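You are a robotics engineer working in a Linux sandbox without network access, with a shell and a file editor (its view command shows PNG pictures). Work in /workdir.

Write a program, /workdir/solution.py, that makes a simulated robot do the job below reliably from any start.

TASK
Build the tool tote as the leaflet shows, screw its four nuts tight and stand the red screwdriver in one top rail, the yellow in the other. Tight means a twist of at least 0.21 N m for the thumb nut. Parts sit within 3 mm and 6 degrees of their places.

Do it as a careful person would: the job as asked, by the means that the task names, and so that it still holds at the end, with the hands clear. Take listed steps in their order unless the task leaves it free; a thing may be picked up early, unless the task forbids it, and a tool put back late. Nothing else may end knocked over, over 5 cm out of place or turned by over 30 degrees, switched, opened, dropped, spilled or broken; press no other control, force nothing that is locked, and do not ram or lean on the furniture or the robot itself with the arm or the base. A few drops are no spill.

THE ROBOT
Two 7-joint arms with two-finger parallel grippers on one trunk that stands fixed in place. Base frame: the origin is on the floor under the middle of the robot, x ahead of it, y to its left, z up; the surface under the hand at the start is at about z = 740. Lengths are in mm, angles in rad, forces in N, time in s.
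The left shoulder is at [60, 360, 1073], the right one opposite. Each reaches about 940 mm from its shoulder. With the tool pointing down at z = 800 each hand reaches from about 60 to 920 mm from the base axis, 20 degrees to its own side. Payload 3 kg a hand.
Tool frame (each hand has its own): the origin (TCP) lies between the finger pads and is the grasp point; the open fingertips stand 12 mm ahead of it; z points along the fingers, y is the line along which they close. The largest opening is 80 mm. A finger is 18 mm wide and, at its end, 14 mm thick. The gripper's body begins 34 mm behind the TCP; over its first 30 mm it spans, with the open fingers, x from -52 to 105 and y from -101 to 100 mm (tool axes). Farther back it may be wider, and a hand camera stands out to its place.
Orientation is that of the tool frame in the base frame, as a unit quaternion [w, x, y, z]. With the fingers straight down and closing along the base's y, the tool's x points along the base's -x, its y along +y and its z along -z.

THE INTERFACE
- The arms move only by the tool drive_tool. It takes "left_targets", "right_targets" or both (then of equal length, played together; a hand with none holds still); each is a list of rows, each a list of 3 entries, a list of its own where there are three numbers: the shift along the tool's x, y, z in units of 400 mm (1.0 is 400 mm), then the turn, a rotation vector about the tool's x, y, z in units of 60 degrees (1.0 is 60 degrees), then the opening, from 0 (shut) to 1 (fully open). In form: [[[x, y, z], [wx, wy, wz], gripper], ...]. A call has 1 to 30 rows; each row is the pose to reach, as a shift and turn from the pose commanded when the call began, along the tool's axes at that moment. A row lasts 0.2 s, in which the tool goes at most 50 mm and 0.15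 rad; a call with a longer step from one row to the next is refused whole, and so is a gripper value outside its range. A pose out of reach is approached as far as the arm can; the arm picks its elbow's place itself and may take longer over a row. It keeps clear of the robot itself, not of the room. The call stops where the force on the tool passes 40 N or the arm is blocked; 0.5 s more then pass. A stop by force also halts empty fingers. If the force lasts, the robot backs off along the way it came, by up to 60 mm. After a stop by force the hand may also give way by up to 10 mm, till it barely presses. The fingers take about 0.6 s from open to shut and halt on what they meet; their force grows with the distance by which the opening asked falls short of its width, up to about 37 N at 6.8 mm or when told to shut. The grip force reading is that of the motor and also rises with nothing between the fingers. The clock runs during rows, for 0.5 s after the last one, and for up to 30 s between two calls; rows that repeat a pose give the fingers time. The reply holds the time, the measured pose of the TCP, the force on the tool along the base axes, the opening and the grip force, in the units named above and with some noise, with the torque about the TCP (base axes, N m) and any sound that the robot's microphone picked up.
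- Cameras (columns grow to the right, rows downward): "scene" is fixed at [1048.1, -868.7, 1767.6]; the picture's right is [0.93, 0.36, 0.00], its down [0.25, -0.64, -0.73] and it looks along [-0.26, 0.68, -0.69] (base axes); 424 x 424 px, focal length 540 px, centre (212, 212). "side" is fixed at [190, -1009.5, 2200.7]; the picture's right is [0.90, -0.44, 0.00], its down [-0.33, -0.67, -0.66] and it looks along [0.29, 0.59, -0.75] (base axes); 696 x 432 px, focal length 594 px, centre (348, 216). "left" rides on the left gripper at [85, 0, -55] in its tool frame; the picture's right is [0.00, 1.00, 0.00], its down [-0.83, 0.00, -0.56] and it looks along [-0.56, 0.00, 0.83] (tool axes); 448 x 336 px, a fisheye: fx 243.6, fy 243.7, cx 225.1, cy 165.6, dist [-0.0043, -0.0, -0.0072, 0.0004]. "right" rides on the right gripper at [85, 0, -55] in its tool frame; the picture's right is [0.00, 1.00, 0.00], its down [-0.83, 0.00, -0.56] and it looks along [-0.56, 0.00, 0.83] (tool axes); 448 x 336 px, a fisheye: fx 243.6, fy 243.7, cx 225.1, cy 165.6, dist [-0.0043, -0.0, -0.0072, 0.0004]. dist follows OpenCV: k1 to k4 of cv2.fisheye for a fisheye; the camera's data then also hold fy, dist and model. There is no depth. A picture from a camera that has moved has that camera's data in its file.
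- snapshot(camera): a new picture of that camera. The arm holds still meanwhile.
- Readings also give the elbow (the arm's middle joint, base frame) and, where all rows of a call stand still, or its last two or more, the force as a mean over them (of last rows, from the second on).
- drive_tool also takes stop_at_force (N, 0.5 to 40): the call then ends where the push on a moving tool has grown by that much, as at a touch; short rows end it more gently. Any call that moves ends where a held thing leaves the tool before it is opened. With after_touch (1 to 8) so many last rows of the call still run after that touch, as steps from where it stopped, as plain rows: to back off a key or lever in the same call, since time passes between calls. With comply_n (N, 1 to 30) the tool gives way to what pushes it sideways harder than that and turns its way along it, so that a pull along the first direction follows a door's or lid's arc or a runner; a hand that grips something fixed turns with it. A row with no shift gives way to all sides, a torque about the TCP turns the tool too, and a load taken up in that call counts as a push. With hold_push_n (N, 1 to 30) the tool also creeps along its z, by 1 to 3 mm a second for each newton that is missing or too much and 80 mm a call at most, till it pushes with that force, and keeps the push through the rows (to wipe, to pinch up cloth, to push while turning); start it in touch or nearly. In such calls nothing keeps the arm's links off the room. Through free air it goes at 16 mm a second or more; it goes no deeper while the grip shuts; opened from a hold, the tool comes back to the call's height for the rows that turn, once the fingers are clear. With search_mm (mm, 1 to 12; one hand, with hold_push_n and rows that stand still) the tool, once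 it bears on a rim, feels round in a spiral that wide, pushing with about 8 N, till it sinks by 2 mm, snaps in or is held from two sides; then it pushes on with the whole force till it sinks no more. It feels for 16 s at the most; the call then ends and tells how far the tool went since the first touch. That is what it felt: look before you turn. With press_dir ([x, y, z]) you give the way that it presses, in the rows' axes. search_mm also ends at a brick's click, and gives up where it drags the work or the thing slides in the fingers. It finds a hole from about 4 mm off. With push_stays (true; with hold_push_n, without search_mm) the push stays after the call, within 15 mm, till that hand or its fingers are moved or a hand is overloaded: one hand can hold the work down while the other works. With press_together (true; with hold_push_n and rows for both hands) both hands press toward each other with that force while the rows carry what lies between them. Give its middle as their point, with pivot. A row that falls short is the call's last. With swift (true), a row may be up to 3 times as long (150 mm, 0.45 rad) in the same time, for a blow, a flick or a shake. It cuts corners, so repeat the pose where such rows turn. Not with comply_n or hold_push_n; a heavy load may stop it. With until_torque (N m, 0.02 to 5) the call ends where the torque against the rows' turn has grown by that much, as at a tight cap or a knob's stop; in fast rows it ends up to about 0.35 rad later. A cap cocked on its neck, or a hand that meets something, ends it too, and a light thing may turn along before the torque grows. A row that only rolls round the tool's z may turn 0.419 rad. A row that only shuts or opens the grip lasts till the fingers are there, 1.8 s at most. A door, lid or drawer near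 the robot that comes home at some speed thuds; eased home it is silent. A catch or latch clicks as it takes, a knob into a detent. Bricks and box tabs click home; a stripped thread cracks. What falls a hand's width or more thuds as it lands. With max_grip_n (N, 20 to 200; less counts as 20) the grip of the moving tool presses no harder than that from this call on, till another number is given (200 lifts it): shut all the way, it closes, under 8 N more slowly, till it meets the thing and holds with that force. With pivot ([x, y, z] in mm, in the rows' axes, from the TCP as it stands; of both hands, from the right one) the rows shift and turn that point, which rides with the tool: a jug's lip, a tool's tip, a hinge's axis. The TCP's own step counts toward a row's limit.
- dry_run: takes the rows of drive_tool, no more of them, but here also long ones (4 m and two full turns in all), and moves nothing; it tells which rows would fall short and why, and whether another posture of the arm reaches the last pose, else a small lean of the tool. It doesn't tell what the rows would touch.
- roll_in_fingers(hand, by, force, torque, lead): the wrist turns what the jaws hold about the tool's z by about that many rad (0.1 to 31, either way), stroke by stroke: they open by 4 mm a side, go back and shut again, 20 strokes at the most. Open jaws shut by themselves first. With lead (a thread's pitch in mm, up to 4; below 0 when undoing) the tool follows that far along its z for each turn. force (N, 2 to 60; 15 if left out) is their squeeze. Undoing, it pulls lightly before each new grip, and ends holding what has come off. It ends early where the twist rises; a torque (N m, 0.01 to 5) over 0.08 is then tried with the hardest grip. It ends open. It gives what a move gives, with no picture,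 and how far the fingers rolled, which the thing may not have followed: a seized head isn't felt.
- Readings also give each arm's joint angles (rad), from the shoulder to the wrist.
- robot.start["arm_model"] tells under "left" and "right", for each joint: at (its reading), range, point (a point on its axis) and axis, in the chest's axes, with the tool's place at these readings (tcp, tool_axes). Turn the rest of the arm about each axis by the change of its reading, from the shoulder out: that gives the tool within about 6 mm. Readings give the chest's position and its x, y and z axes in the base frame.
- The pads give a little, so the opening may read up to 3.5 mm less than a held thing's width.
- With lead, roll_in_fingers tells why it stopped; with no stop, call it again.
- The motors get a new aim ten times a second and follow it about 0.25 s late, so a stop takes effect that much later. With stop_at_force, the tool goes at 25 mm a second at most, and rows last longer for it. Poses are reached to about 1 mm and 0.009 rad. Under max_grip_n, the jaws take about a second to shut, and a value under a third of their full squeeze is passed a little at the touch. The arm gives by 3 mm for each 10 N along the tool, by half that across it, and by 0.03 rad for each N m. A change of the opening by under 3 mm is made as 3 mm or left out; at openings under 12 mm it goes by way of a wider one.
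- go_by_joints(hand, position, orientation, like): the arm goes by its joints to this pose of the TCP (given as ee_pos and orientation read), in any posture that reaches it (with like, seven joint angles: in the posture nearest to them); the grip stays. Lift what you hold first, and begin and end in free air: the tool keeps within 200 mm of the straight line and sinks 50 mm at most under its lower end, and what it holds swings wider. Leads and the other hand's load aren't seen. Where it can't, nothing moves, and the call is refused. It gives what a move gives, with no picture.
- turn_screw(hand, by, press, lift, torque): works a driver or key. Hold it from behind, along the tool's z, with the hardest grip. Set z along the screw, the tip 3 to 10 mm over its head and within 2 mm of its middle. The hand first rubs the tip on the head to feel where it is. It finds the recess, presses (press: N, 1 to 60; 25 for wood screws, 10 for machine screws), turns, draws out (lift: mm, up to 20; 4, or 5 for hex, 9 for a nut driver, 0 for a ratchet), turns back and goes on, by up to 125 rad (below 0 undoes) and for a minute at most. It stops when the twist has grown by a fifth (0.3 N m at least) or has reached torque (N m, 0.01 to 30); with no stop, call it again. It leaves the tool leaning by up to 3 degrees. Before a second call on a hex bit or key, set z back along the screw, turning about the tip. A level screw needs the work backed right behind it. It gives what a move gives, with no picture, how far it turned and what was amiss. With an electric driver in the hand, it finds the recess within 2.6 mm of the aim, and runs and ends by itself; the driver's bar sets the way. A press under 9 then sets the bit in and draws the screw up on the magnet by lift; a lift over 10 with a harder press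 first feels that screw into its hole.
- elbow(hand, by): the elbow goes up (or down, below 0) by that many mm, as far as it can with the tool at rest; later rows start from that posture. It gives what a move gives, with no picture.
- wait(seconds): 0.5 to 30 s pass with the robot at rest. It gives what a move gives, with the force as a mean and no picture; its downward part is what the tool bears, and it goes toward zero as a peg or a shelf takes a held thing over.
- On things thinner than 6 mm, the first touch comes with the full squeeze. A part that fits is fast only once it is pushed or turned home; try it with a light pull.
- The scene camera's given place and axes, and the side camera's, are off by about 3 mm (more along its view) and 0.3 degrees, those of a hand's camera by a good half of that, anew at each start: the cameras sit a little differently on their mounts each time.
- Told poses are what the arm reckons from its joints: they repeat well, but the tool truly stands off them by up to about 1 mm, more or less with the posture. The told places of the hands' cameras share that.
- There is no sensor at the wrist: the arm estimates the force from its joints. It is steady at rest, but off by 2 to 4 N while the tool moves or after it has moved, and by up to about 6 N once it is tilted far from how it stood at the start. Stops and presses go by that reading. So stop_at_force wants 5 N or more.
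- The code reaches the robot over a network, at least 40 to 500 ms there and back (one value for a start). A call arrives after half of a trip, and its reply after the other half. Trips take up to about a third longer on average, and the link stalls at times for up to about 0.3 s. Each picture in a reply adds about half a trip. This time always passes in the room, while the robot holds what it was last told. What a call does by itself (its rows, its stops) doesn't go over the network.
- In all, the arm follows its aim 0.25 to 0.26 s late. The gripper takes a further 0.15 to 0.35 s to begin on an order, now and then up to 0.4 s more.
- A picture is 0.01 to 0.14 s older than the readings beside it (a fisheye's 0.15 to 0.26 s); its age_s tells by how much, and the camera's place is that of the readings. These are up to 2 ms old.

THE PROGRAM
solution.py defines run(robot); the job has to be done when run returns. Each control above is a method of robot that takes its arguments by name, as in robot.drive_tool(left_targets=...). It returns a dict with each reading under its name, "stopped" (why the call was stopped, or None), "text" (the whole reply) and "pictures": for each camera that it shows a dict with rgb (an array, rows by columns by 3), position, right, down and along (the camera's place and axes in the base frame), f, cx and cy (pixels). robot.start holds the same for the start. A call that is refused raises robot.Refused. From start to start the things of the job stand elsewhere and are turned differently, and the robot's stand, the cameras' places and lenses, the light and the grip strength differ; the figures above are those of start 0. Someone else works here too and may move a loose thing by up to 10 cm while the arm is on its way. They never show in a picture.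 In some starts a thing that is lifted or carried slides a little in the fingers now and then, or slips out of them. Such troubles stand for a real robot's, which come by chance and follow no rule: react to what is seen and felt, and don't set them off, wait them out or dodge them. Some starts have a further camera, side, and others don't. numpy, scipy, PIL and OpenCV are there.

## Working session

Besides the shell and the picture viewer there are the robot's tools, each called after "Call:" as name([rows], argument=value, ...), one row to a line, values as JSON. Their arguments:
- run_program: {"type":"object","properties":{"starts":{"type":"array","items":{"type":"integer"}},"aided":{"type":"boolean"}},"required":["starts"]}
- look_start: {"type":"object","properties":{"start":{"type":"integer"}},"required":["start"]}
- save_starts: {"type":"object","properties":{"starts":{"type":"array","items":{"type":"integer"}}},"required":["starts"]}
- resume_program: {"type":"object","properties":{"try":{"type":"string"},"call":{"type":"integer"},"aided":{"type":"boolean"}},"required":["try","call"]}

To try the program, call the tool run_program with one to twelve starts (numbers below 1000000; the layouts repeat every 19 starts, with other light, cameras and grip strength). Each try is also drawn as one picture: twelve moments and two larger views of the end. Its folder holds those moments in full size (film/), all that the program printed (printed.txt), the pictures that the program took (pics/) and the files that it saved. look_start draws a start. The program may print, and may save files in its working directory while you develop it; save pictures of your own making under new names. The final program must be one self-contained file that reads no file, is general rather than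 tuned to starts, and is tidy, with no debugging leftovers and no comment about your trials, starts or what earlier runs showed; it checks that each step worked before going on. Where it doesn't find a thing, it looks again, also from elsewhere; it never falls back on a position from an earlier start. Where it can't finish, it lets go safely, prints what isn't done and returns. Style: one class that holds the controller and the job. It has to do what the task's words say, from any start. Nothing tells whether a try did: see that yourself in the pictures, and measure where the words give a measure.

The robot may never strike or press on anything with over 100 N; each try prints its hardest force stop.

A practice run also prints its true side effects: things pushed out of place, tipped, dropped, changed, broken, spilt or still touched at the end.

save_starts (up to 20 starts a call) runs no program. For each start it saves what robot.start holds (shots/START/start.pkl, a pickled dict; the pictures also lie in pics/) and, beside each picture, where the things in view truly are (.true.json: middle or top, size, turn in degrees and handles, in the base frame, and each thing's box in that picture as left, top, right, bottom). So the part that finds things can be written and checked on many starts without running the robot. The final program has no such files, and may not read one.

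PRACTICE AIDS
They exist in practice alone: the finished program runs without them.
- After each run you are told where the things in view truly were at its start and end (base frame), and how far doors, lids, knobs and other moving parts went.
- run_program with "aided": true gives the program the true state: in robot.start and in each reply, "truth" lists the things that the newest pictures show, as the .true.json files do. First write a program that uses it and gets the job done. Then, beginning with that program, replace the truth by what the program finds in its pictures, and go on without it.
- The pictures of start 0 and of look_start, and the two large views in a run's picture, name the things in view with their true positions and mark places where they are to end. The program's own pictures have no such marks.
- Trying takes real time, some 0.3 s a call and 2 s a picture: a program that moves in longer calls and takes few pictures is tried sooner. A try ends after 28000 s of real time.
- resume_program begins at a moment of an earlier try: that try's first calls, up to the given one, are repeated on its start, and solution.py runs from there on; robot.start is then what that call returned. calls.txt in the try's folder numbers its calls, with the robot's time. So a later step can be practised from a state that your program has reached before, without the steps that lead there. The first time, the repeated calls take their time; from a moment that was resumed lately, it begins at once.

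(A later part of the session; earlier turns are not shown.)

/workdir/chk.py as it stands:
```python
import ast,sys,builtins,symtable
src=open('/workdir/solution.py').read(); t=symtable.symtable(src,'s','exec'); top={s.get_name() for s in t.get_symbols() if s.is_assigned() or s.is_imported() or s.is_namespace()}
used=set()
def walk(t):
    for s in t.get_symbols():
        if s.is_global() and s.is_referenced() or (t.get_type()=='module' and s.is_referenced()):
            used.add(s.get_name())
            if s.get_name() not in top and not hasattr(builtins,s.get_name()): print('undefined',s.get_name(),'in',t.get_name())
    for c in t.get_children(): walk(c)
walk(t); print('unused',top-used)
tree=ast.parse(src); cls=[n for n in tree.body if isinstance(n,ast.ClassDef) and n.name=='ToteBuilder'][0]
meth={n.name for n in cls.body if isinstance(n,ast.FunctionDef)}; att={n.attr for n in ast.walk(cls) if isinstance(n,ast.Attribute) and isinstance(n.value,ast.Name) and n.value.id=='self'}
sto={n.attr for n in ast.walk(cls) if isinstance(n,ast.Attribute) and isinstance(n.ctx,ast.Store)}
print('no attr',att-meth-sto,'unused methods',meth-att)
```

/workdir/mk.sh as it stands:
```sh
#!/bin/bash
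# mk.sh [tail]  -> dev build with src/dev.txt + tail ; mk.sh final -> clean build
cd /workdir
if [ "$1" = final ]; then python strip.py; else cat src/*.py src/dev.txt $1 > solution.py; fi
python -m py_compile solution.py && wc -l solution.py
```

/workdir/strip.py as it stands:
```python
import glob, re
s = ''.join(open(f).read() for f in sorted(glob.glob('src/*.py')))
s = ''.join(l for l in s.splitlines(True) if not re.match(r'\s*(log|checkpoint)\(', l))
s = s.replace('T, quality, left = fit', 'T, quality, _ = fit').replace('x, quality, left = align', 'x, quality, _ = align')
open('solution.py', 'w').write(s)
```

```bash
cd /workdir && cat src/30_vision.py src/35_find.py src/40_paths.py
```

```text
# ---------------------------------------------------------------- pictures and edge fits

def make_view(picture, opening, mount):
    """A hand camera's picture with its pose; mount corrects the pose that came with it."""
    told = np.eye(4)
    told[:3, :3] = np.array([picture["right"], picture["down"], picture["along"]], float).T
    told[:3, 3] = picture["position"]
    view = SimpleNamespace(rgb=cv2.GaussianBlur(np.asarray(picture["rgb"], np.float32), (0, 0), 0.6),
                           told=told, pose=told @ mount, tool=told @ inv(CAMERA), hand=solid(PALM + fingers(opening)),
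                           focal=np.array([picture["f"], picture["fy"]]), dist=np.array(picture["dist"], float),
                           centre=np.array([picture["cx"], picture["cy"]]))
    view.white = table_colour(view)
    tone = np.sqrt(view.rgb.clip(0))
    view.edges = edge_field(tone, 2.5)
    view.novel = np.ones(tone.shape[:2], np.float32)
    return view


def edge_field(tone, faint):
    """An image's edges as doubled directions, of length near 1 where they are well over the faint ones."""
    dx, dy = cv2.Sobel(tone, -1, 0, 1), cv2.Sobel(tone, -1, 1, 0)
    power = (dx ** 2 + dy ** 2).sum(2) + faint ** 2
    return np.dstack([(dx ** 2 - dy ** 2).sum(2), 2 * (dx * dy).sum(2)]) / power[..., None]


def pixels(view, q):
    """Where points given in the camera's frame lie in its fisheye picture."""
    r = np.hypot(q[..., 0], q[..., 1]) + 1e-9
    t = np.arctan2(r, q[..., 2])
    k, t2 = view.dist, t * t
    bent = t * (1 + t2 * (k[0] + t2 * (k[1] + t2 * (k[2] + t2 * k[3]))))
    return view.centre + view.focal * q[..., :2] * (bent / r)[..., None]


def in_picture(view, uv, margin=4):
    h, w = view.rgb.shape[:2]
    return ((uv > margin) & (uv < (w - 1 - margin, h - 1 - margin))).all(-1) & \
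        (np.linalg.norm(uv - view.centre, axis=-1) < 252 - margin)


def sample(image, uv):
    flat = uv.astype(np.float32).reshape(len(uv), -1, 2)
    values = cv2.remap(image, flat, None, cv2.INTER_CUBIC, borderMode=cv2.BORDER_REPLICATE)
    return values.reshape(uv.shape[:-1] + image.shape[2:])


def unhidden(shape, T, screens):
    """The edge pieces of a shape at T that nothing hides; all poses are in the camera's frame."""
    eye = inv(T)[:3, 3]
    edges = [shape.edges]
    for x, y, z0, z1, r0, r1 in shape.rounds:
        to_eye = eye[:2] - (x, y)
        cosine = (r0 + (r1 - r0) * (eye[2] - z0) / (z1 - z0)) / (np.hypot(*to_eye) + 1e-6)
        for side in (1, -1) if abs(cosine) < 1 else ():
            a = np.arctan2(to_eye[1], to_eye[0]) + side * np.arccos(cosine)
            ends = [(x + r * np.cos(a), y + r * np.sin(a), z) for z, r in ((z0, r0), (z1, r1))]
            edges.append(np.array(line(*ends, 4)))
    edges = np.concatenate(edges)
    for other, place, grow in [(shape, T, -0.15)] + screens:
        local = inv(place) @ T
        inner = edges[:, :1] + (edges[:, 1:] - edges[:, :1]) * np.array([[0.1], [0.9]])
        hidden = screened(other, inv(place)[:3, 3], carry(local, inner).reshape(-1, 3), grow)
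        edges = edges[~hidden.reshape(-1, 2).any(1)]
    return edges


def seen_edges(view, shape, T, screens):
    """The edge pieces that the view shows of a shape at T."""
    edges = unhidden(shape, T, screens)
    uv = pixels(view, carry(T, edges))
    return edges[in_picture(view, uv).all(1) & (np.linalg.norm(uv[:, 1] - uv[:, 0], axis=1) > 1)]


def edge_profiles(terms, x, sigma, span):
    """Edge strength across each edge piece, every half pixel, and how the piece moves with x."""
    offsets = np.arange(-2 * span - 1, 2 * span + 2) / 2
    strength, slopes = [], []
    for view, shape, place, screens in terms:
        T = place(x)
        edges = seen_edges(view, shape, T, screens)
        if not len(edges):
            continue
        middle = edges.mean(1)
        run = pixels(view, carry(T, edges[:, :1] + (edges[:, 1:] - edges[:, :1]) * np.linspace(.15, .85, 5)[:, None]))
        across = unit(run[:, -1] - run[:, 0])[:, ::-1] * (1, -1)
        profile = sample(view.rgb, run[:, :, None] + offsets[:, None] * across[:, None, None]).mean(1)
        step = np.linalg.norm(profile[:, 2:] - profile[:, :-2], axis=2)
        strength.append(step / np.sqrt(profile.mean((1, 2)).clip(0) + 20)[:, None])
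        slope = np.zeros((len(edges), len(x)))
        for i in np.flatnonzero(sigma):
            moved = pixels(view, carry(place(x + 0.01 * np.eye(len(x))[i]), middle))
            slope[:, i] = 100 * ((moved - run[:, 2]) * across).sum(1)
        slopes.append(slope)
    if not strength:
        return np.zeros((0, len(offsets) - 2)), np.zeros((0, len(x)))
    return np.concatenate(strength), np.concatenate(slopes)


def best_shift(strength, slopes, sigma):
    """The change of the parameters that puts most edge pieces on edges of the picture."""
    rng = np.random.default_rng(0)
    worth = (strength ** 2 / (strength ** 2 + 1)).astype(np.float32)
    last = worth.shape[1] - 1
    rows = np.arange(len(worth))[:, None]
    speed = np.sqrt((slopes ** 2).mean(0)) + 1e-6
    trials = rng.normal(size=(2000, len(sigma))) * sigma
    for blur in (2.0, 1.0, 0.5, 0.3):
        soft = cv2.GaussianBlur(worth, (0, 0), 2 * blur, sigmaY=1e-3)
        at = np.clip(np.rint(2 * slopes @ trials.T + last / 2), 0, last).astype(int)
        score = soft[rows, at].mean(0) - 0.002 * ((trials / (sigma + 1e-9)) ** 2).sum(1)
        best = trials[np.argsort(-score)[:40]]
        spread = np.minimum(0.5 * sigma, 0.8 * blur / speed)
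        trials = np.r_[best, np.repeat(best, 25, 0) + rng.normal(size=(1000, len(sigma))) * spread]
    return best[0]


def align(terms, sigma):
    """Fit parameters of prior spread sigma so that model edges lie on picture edges.

    A term is (view, shape, place, screens), where place(x) is the shape's pose in the camera's frame.
    Gives the parameters, the share of edge pieces that were found, and the spread that is left.
    """
    sigma = np.array(sigma, float)
    x = np.zeros(len(sigma))
    prior = np.diag(1 / (sigma ** 2 + 1e-10))
    strength, slopes = edge_profiles(terms, x, sigma, 1)
    if len(strength) < 6:
        return x, 0.0, sigma
    span = int(np.clip(2.5 * np.percentile(np.linalg.norm(slopes * sigma, axis=1), 90), 3, 40))
    for size, share in ((span, 1.0), (4, min(1.0, 1.5 / span))):
        strength, slopes = edge_profiles(terms, x, sigma, size)
        if len(strength):
            x = x + best_shift(strength, slopes, sigma * share)
    for width in (1.2, 0.8, 0.6):
        strength, slopes = edge_profiles(terms, x, sigma, 3)
        if len(strength) < 6:
            return x, 0.0, sigma
        left, mid, right = strength[:, :-2], strength[:, 1:-1], strength[:, 2:]
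        offset = np.arange(-5, 6) / 2 + 0.25 * (left - right) / np.minimum(left + right - 2 * mid, -1e-6)
        peak = np.where((mid >= left) & (mid > right), mid, 0)
        pick = np.arange(len(peak)), np.argmax(peak * np.exp(-np.minimum((offset / (2 * width)) ** 2, 50)), 1)
        offset, peak = np.where(peak[pick] > 0, offset[pick], 9), peak[pick]
        change = np.zeros(len(x))
        for _ in range(6):
            miss = offset - slopes @ change
            weight = peak ** 2 / (peak ** 2 + 1) / (1 + (miss / width) ** 2) ** 2 / 0.5 ** 2
            normal = slopes.T @ (slopes * weight[:, None]) + prior
            change = np.linalg.solve(normal, slopes.T @ (weight * offset) - prior @ x)
        x = x + change
    found = (np.abs(miss) < 0.8) * peak ** 2 / (peak ** 2 + 0.25)
    return x, float(found.mean()), np.sqrt(np.diag(np.linalg.inv(normal)))


def screens_for(view, others):
    """The view's own hand and the other (shape, pose) pairs as things that hide, in the camera's frame."""
    to_camera = inv(view.pose)
    return [(view.hand, to_camera @ view.tool, 2.0)] + [(shape, to_camera @ T, 0.8) for shape, T in others]


def edge_pixels(view, placed, others=()):
    """The edge pieces that the view shows of these (shape, pose) pairs, in the picture."""
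    pieces = [np.zeros((0, 2, 2))]
    for i, (shape, T) in enumerate(placed):
        near = [(other, P) for other, P in [*placed[:i], *placed[i + 1:], *others] if apart(P, T) < 260]
        T = inv(view.pose) @ T
        pieces.append(pixels(view, carry(T, seen_edges(view, shape, T, screens_for(view, near)))))
    return np.concatenate(pieces)


def traced(view, pieces, width):
    mask = np.zeros(view.rgb.shape[:2], np.uint8)
    return cv2.polylines(mask, list(np.rint(16 * pieces).astype(np.int32)), False, 1, width, shift=4) > 0


def explain(view, known):
    """Mark the picture's edges that the known (shape, pose) pairs account for as not novel."""
    pieces = edge_pixels(view, known)
    run = pieces[:, 1] - pieces[:, 0]
    expected = np.degrees(2 * np.arctan2(run[:, 1], -run[:, 0]))
    shown = np.degrees(np.arctan2(view.edges[..., 1], view.edges[..., 0]))
    view.novel[:] = 1
    for angle in range(0, 360, 30):
        view.novel[traced(view, pieces[np.abs(wrap(expected - angle)) <= 15], 5) & (np.abs(wrap(shown - angle)) < 45)] = 0


def fit_all(placed, views, sigma, others=(), frame=None):
    """Refine (shape, pose) pairs as one rigid body; sigma is along and about the frame's axes, or the first one's.

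    Gives the first one's new pose, the share of edge pieces that were found, and the spread that is left.
    """
    frame = placed[0][1] if frame is None else frame
    terms = [(v, shape, lambda x, A=inv(v.pose) @ frame, B=inv(frame) @ T: A @ twist(x) @ B,
              screens_for(v, [*others, *placed[:i], *placed[i + 1:]]))
             for v in views for i, (shape, T) in enumerate(placed)]
    x, quality, spread = align(terms, sigma)
    return frame @ twist(x) @ inv(frame) @ placed[0][1], quality, spread


def fit(shape, T, views, sigma, others=(), frame=None):
    return fit_all([(shape, T)], views, sigma, others, frame)


# ---------------------------------------------------------------- finding parts in plan views

CELL, LAYER = 2.0, 7.0


def tint(rgb, colour):
    """Where a picture, in which the table is (1, 1, 1), has the colour."""
    r, g, b = np.moveaxis(rgb, -1, 0)
    if colour == "green":
        return g > 1.25 * r
    if colour == "red":
        return r > 2.2 * g
    if colour == "yellow":
        return (g > 2.8 * b) & (g > 0.72 * r)
    if colour == "wood":
        return (r > 1.3 * b) & (r > g) & (r < 2.2 * g)
    return (colour == "black") & (np.maximum(np.abs(r - g), np.abs(b - g)) < 0.1 + 0.1 * g) & (g < 0.55)


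def seen_on(view, points):
    """Where a grid of points lies in the picture, and which of them it shows."""
    uv = pixels(view, carry(inv(view.pose), points))
    few = points[::4, ::4]
    hidden = screened(view.hand, LENS, carry(inv(view.tool), few.reshape(-1, 3)), 4).reshape(few.shape[:2])
    hidden = np.kron(hidden, np.ones((4, 4), bool))[:uv.shape[0], :uv.shape[1]]
    return uv, in_picture(view, uv) & ~hidden


def table_colour(view):
    points = np.stack(np.meshgrid(np.arange(540, 920, 8.0), np.arange(-480, 560, 8.0), TABLE), -1)[:, :, 0]
    uv, ok = seen_on(view, points)
    rgb = sample(view.rgb, uv)[ok] if ok.sum() > 50 else view.rgb.reshape(-1, 3)
    colourful = np.ptp(rgb, axis=1) / (rgb.sum(1) + 1) - rgb.sum(1) / 8000
    return np.median(rgb[colourful <= np.percentile(colourful, 30)], 0) + 1


def plan_view(views, xs, ys, z, colour):
    """Over a level plane: the novel edges that the views agree on, as doubled directions, and the colour's share."""
    points = np.stack(np.meshgrid(xs, ys, z, indexing="ij"), -1)[:, :, 0]
    total = np.zeros((len(xs), len(ys), 3), np.float32)
    weights = np.full((len(xs), len(ys), 1), 1e-3, np.float32)
    for view in views:
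        eye = view.pose[:3, 3]
        near = np.ix_(np.abs(xs - eye[0]) < 560, np.abs(ys - eye[1]) < 400)
        if min(points[near].shape[:2]) < 4 or eye[2] < z + 20:
            continue
        uv, ok = seen_on(view, points[near])
        rgb = sample(view.rgb, uv) / view.white
        edges = edge_field(np.sqrt(rgb.clip(0)).astype(np.float32), 0.4) * sample(view.novel, uv)[..., None]
        field = np.dstack([edges, tint(rgb, colour)])
        weight = cv2.erode(ok.astype(np.float32), None) * (250 / np.linalg.norm(points[near] - eye, axis=2)) ** 3
        total[near] += field * weight[..., None]
        weights[near] += weight[..., None]
    return cv2.GaussianBlur(total / weights, (0, 0), 0.7)


def stencil(shape, top, yaw, half):
    """What plan_view shows around a shape whose top face lies in the plane."""
    out = np.zeros((2 * half + 1, 2 * half + 1, 3), np.float32)
    edges = carry(pose(yaw=yaw), shape.edges[(np.abs(shape.edges[:, :, 2] - top) < 0.1).all(1)])[:, :, :2]
    run = edges[:, 1] - edges[:, 0]
    angle, length = 2 * np.arctan2(run[:, 0], -run[:, 1]), np.linalg.norm(run, axis=1)
    for share in np.linspace(0.0625, 0.9375, 8):
        i, j = np.rint((edges[:, 0] + share * run) / CELL + half).astype(int).T
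        np.add.at(out[:, :, :2], (i, j), np.c_[np.cos(angle), np.sin(angle)] * length[:, None] / length.sum() / 8)
    cells = CELL * np.arange(-half, half + 1)
    grid = np.stack(np.meshgrid(cells, cells, top - 0.1, indexing="ij"), -1).reshape(-1, 3)
    gap = distance(shape, carry(pose(yaw=-yaw), grid)).reshape(out.shape[:2])
    inside, around = gap == 0, (gap > 3) & (gap < 9)
    out[:, :, 2] = 0.5 * (inside / inside.sum() - around / around.sum())
    return out


def candidates(views, shape, info, area, count):
    """The likeliest (score, pose) pairs for a shape that stands on the table."""
    radius = np.linalg.norm(skin(shape, 7)[:, :2], axis=1).max()
    half = int(radius / CELL) + 6
    xs, ys = (np.arange(lo - half * CELL, hi + half * CELL, CELL) for lo, hi in area)
    field = plan_view(views, xs, ys, TABLE + info.foot + info.level, info.colour)
    best, turn = -9.0, 0.0
    for yaw in np.arange(0, min(info.turn, 180) or 1, max(2.5, 210 / radius)):
        score = cv2.matchTemplate(field, stencil(shape, info.level, yaw, half), cv2.TM_CCORR)
        best, turn = np.maximum(best, score), np.where(score > best, yaw, turn)
    found = []
    for _ in range(count):
        i, j = np.unravel_index(best.argmax(), best.shape)
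        found.append((float(best[i, j]), pose(xs[i + half], ys[j + half], TABLE + info.foot, turn[i, j])))
        cv2.circle(best, (int(j), int(i)), int(min(1.5 * radius, 40) / CELL), -9.0, -1)
    return found


def edge_volume(views, xs, ys, layers, colour, known):
    """Plan views at many heights, on every second cell.

    The channels are the edges in eight directions, the colour's share except at the known points, and that negated.
    """
    volume = np.zeros((10, layers, len(xs[::2]), len(ys[::2])), np.int8)
    angles = np.arange(8) * np.pi / 4
    for k in range(layers):
        field = plan_view(views, xs, ys, TABLE + k * LAYER, colour)
        edges = cv2.dilate((field[..., :2] @ [np.cos(angles), np.sin(angles)]).astype(np.float32), None)
        taken = np.zeros(field.shape[:2], np.uint8)
        cells = np.rint((known[np.abs(known[:, 2] - TABLE - k * LAYER) < LAYER, :2] - (xs[0], ys[0])) / CELL).astype(int)
        taken[tuple(cells[((cells >= 0) & (cells < taken.shape)).all(1)].T)] = 1
        share = field[..., 2] * (cv2.dilate(taken, np.ones((5, 5))) == 0)
        volume[:, k] = np.moveaxis(120 * np.dstack([edges, share, -share])[::2, ::2], -1, 0)
    return volume


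def probes(kind, T):
    """What a part at T shows from above: pieces of its edges, and points inside and outside of its outline."""
    shape, points = SHAPES[kind], carry(T, SKINS[kind])
    middle = points.mean(0)
    eye = inv(pose(*middle + 400 * UP) @ tool((0, 0, 0))) @ T
    edges = carry(T, unhidden(shape, eye, []))
    run = edges[:, 1] - edges[:, 0]
    edges = edges[np.linalg.norm(run[:, :2], axis=1) > np.abs(run[:, 2]) / 2]
    edges = edges[np.linspace(0, len(edges) - 1, 40).astype(int)]
    inside = middle + 0.8 * (points[np.linspace(0, len(points) - 1, 10).astype(int)] - middle)
    outside = edges[:, 0] + 10 * unit(edges[:, 0] - middle)
    outside = outside[np.argsort(-distance(shape, carry(inv(T), outside)))[:20:2]]
    return edges, inside, outside


def cells(spots, Ts):
    """The channels, layers, rows and columns of an edge volume in which a part's probes lie at each of the poses."""
    ends, others = (np.einsum("nij,...j->n...i", Ts[:, :3, :3], p) for p in (spots[0], np.concatenate(spots[1:])))
    run = ends[:, :, 1] - ends[:, :, 0]
    channels = np.rint(np.arctan2(run[..., 0], -run[..., 1]) * 8 / np.pi).astype(int) % 8
    channels = np.c_[channels, np.tile(np.repeat([8, 9], 10), (len(Ts), 1))]
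    points = np.concatenate([ends.mean(2), others], 1) + Ts[:, None, :3, 3]
    i, j, k = np.moveaxis(np.rint(points / (2 * CELL, 2 * CELL, LAYER)).astype(int), -1, 0)
    return channels, k.clip(0), i, j


def climb(volume, kind, spots, T):
    """The best (score, pose) near T; poses are in the edge volume's frame."""
    rng, middle = np.random.default_rng(0), SKINS[kind].mean(0)
    best, angle = T[None], 360 / np.ptp(SKINS[kind], axis=0).max()
    for size in (2.5, 2.0, 1.4, 1.0, 0.6):
        Ts = np.repeat(best, 240 // len(best), 0)
        centres = Ts[:, :3, :3] @ middle + Ts[:, :3, 3] + 2.5 * size * rng.normal(size=(len(Ts), 3))
        turn = Rotation.from_rotvec(min(angle, 6) * size * rng.normal(size=(len(Ts), 3)), degrees=True)
        Ts[:, :3, :3] = turn.as_matrix() @ Ts[:, :3, :3]
        Ts[:, :3, 3] = centres - Ts[:, :3, :3] @ middle
        Ts = np.r_[best, Ts]
        score = volume.take(np.ravel_multi_index(cells(spots, Ts), volume.shape, "clip")).sum(1)
        best = Ts[np.argsort(-score)[:8]]
    return score.max(), best[0]


def distinct(kind, found, count, gap):
    """The best of the (score, pose, ...) entries whose poses differ by more than the gap; only a few for each place."""
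    best, middles = [], NOTHING
    for entry in sorted(found, key=lambda f: -f[0])[:12000]:
        middle = middle_of(kind, entry[1])[:3, 3]
        near = np.flatnonzero(np.linalg.norm(middles - middle, axis=1) < 22)
        if len(near) < 5 and all(mismatch(kind, best[i][1], entry[1]) > gap for i in near):
            best, middles = best + [entry], np.r_[middles, [middle]]
        if len(best) == count:
            break
    return best


def search(views, kind, area, feet, known, count):
    """The likeliest poses for a part that may lie anyhow, with its lowest point near one of these heights."""
    radius = np.linalg.norm(np.ptp(SKINS[kind], axis=0)) / 2
    half = int((radius + 12) / CELL / 2) + 1
    xs, ys = (np.arange(lo - 2 * half * CELL, hi + 2 * half * CELL, CELL) for lo, hi in area)
    layers = int(min(max(feet) + 2 * radius, 168) / LAYER) + 2
    volume = edge_volume(views, xs, ys, layers, KINDS[kind].colour, known)
    windows = np.lib.stride_tricks.sliding_window_view(volume, np.array(volume.shape[2:]) - 2 * half, (2, 3))
    found, corner = [], 2 * CELL * half
    for T in attitudes(kind):
        spots = [carry(inv(T), points) for points in probes(kind, T)]
        Ts = np.array([pose(corner, corner, foot, yaw) @ T for yaw in np.arange(0, 360, 500 / radius) for foot in feet])
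        for P, *index in zip(Ts, *cells(spots, Ts)):
            if index[1].max() < layers:
                score = windows[tuple(index)].sum(0, dtype=np.int16)
                for _ in range(3):
                    a, b = divmod(int(score.argmax()), score.shape[1])
                    found.append((score[a, b], pose(2 * CELL * a, 2 * CELL * b) @ P, spots))
                    score[max(a - 8, 0):a + 9, max(b - 8, 0):b + 9] = 0
    found = [climb(volume, kind, spots, T) for _, T, spots in distinct(kind, found, 10 * count, 10)]
    return [pose(xs[0], ys[0], TABLE) @ T for _, T in distinct(kind, found, count, 7)]


def nearest_views(views, kind, T, count=3):
    """The nearest views that show most of a part at T."""
    points = carry(T, SKINS[kind][::len(SKINS[kind]) // 30 + 1])

    def shown(view):
        free = ~screened(view.hand, LENS, carry(inv(view.tool), points), 2)
        return (free & in_picture(view, pixels(view, carry(inv(view.pose), points)))).mean()

    return sorted([v for v in views if shown(v) > 0.5], key=lambda v: np.linalg.norm(v.pose[:3, 3] - T[:3, 3]))[:count]


def evidence(views, kind, T, others):
    """The share of a part's edges at T that show as novel ones, and the share of it that shows in its colour.

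    What the other (shape, pose) pairs hide is left out.
    """
    middle = SKINS[kind].mean(0)
    points, novel, coloured = carry(T, middle + 0.85 * (SKINS[kind][::3] - middle)), [0], [0]
    for view in views:
        pieces = edge_pixels(view, [(SHAPES[kind], T)], others)
        if not len(pieces):
            continue
        run = pieces[:, 1] - pieces[:, 0]
        angle = 2 * np.arctan2(run[:, 1], -run[:, 0])
        shown = sample(view.edges * view.novel[..., None], pieces.mean(1))
        novel += (shown[:, 0] * np.cos(angle) + shown[:, 1] * np.sin(angle) > 0.3).tolist()
        q = carry(inv(view.pose), points)
        free = in_picture(view, pixels(view, q))
        for shape, place, grow in screens_for(view, others):
            free &= ~screened(shape, inv(place)[:3, 3], carry(inv(place), q), grow + 2)
        coloured += tint(sample(view.rgb, pixels(view, q))[free] / view.white, KINDS[kind].colour).tolist()
    return np.mean(novel), np.mean(coloured)


def credit(views, kind, T, others, novelty):
    """From 0 to 1: how well a part at T has its colour, and this share of novel edges."""
    novel, coloured = evidence(views, kind, T, others)
    return min(1.0, novel / novelty) * (min(1.0, coloured / 0.3) if KINDS[kind].colour else 1.0)


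# ---------------------------------------------------------------- reach and paths

UPPER_ARM, FOREARM, WRIST_OFFSET, WRIST_TO_TCP = 326.6, 392.8, 88.0, 207.0
WRIST_MIDDLE, WRIST_SWING = 45.0, 164.0     # the last joint's range; its middle is turned toward the other arm


# stretch: the mm that the arm could still go out; turn: the last joint's angle from its middle;
# bend: how far the tool is bent down from the forearm
Posture = namedtuple("Posture", "stretch turn bend wrist outward elbow")


def posture(shoulder, T):
    """How the arm stands, with its elbow up, when the tool is at T."""
    zx, zy, zz = T[:3, 2].tolist()
    flange = x, y, z = (T[:3, 3] - WRIST_TO_TCP * T[:3, 2] - shoulder).tolist()
    pitch, least = 0.0, math.asin(max(zz, -1.0)) + 0.2
    for _ in range(3):
        flat = math.cos(pitch) / math.hypot(x, y)
        along = flat * (x * zx + y * zy) + math.sin(pitch) * zz
        outward = flat * x - along * zx, flat * y - along * zy, math.sin(pitch) - along * zz
        scale = WRIST_OFFSET / math.hypot(*outward)
        x, y, z = (f - scale * o for f, o in zip(flange, outward))
        span = math.hypot(x, y, z)
        dip = math.acos(min(1.0, (FOREARM ** 2 + span ** 2 - UPPER_ARM ** 2) / (2 * FOREARM * span)))
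        slope = math.asin(z / span) - dip
        pitch = max(min(slope - 0.21, 0.0), least)
    outward, flat = np.array(outward) * scale / WRIST_OFFSET, math.cos(slope) / math.hypot(x, y)
    last = math.degrees(math.atan2(outward @ T[:3, 1], -outward @ T[:3, 0]))
    bend = math.degrees(slope - 0.21 - math.atan2(min(zz, -1e-9), (x * zx + y * zy) / math.hypot(x, y)))
    wrist = shoulder + (x, y, z)
    return Posture(UPPER_ARM + FOREARM - span, wrap(last - math.copysign(WRIST_MIDDLE, shoulder[1])),
                   bend, wrist, outward, wrist - FOREARM * np.array([flat * x, flat * y, math.sin(slope)]))


def arm_gap(shoulder, T, points):
    """How close the wrist's housing and the forearm come to the points and the table."""
    arm = posture(shoulder, T)
    axis = np.cross(arm.outward, T[:3, 2])
    points = above(points, arm.wrist[2] - 125) - arm.wrist
    along = points @ axis
    around = np.sqrt(np.maximum((points ** 2).sum(1) - along ** 2, 0))
    gaps = [np.hypot(np.maximum(np.abs(along - 40) - 100, 0), np.maximum(around - 56, 0)).min(initial=99),
            arm.wrist[2] - 56 + min(140 * axis[2], -60 * axis[2]) - TABLE]
    for start in (20 * axis, 90 * axis):
        run = arm.elbow - arm.wrist - start
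        share = np.clip((points - start) @ run / (run @ run), 0, 1)
        gaps.append(np.linalg.norm(points - start - share[:, None] * run, axis=1).min(initial=150) - 52)
    return min(gaps) - 4


def heap(*clouds):
    """Point clouds as one, the lowest points first."""
    points = np.concatenate([NOTHING, *clouds])
    return points[np.argsort(points[:, 2])]


def above(points, z):
    return points[np.searchsorted(points[:, 2], z):]


def split(shoulder, T):
    """A tool pose as place, swing from upright, and a yaw that keeps within the last joint's range."""
    axis = np.cross(-UP, T[:3, 2])
    swing = unit(axis) * np.degrees(np.arctan2(np.linalg.norm(axis), -T[2, 2]))
    arm = T[:3, 3] - WRIST_TO_TCP * T[:3, 2] - shoulder
    about = np.degrees(np.arctan2(arm[1], arm[0])) - np.sign(shoulder[1]) * WRIST_MIDDLE - posture(shoulder, T).turn
    return np.r_[T[:3, 3], swing, about + wrap(heading(twist([0, 0, 0, *-swing]) @ T) - about)]


def nearest_on(path, T):
    """The pose on a path that lies nearest to T."""
    poses = [A @ twist(share * untwist(inv(A) @ B)) for A, B in zip(path, path[1:]) for share in np.linspace(0, 1, 21)]
    return min(poses, key=lambda P: np.linalg.norm(untwist(inv(P) @ T)))


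def rolled(T, angle, step):
    """Poses that only roll the tool about the fingers' axis."""
    return [T @ pose(yaw=a) for a in np.linspace(0, angle, int(abs(angle) / step) + 2)[1:]]


def between(shoulder, A, B, step=40.0, turn=7.5):
    """Tool poses from A to B, evenly spaced."""
    a, b = split(shoulder, A), split(shoulder, B)
    change = b - a
    n = int(max(np.linalg.norm(change[:3]) / step, (np.linalg.norm(change[3:6]) + abs(change[6])) / turn)) + 1
    return [twist(x[:6]) @ tool((0, 0, 0), x[6]) for x in np.linspace(a, b, n + 1)[1:]]
```

```bash
cd /workdir && ./mk.sh x/full.txt && python chk.py && tail -5 solution.py
```

```text
2501 solution.py
unused {'side_grasps', 'run', 'grasps'}
no attr set() unused methods {'build', '__init__'}
    return ToteBuilder(robot)
def print(*a): log('PRINT', *a)
def run(robot):
    try: begin(robot).build()
    except Exception: log('CRASH', traceback.format_exc()[-900:])
```

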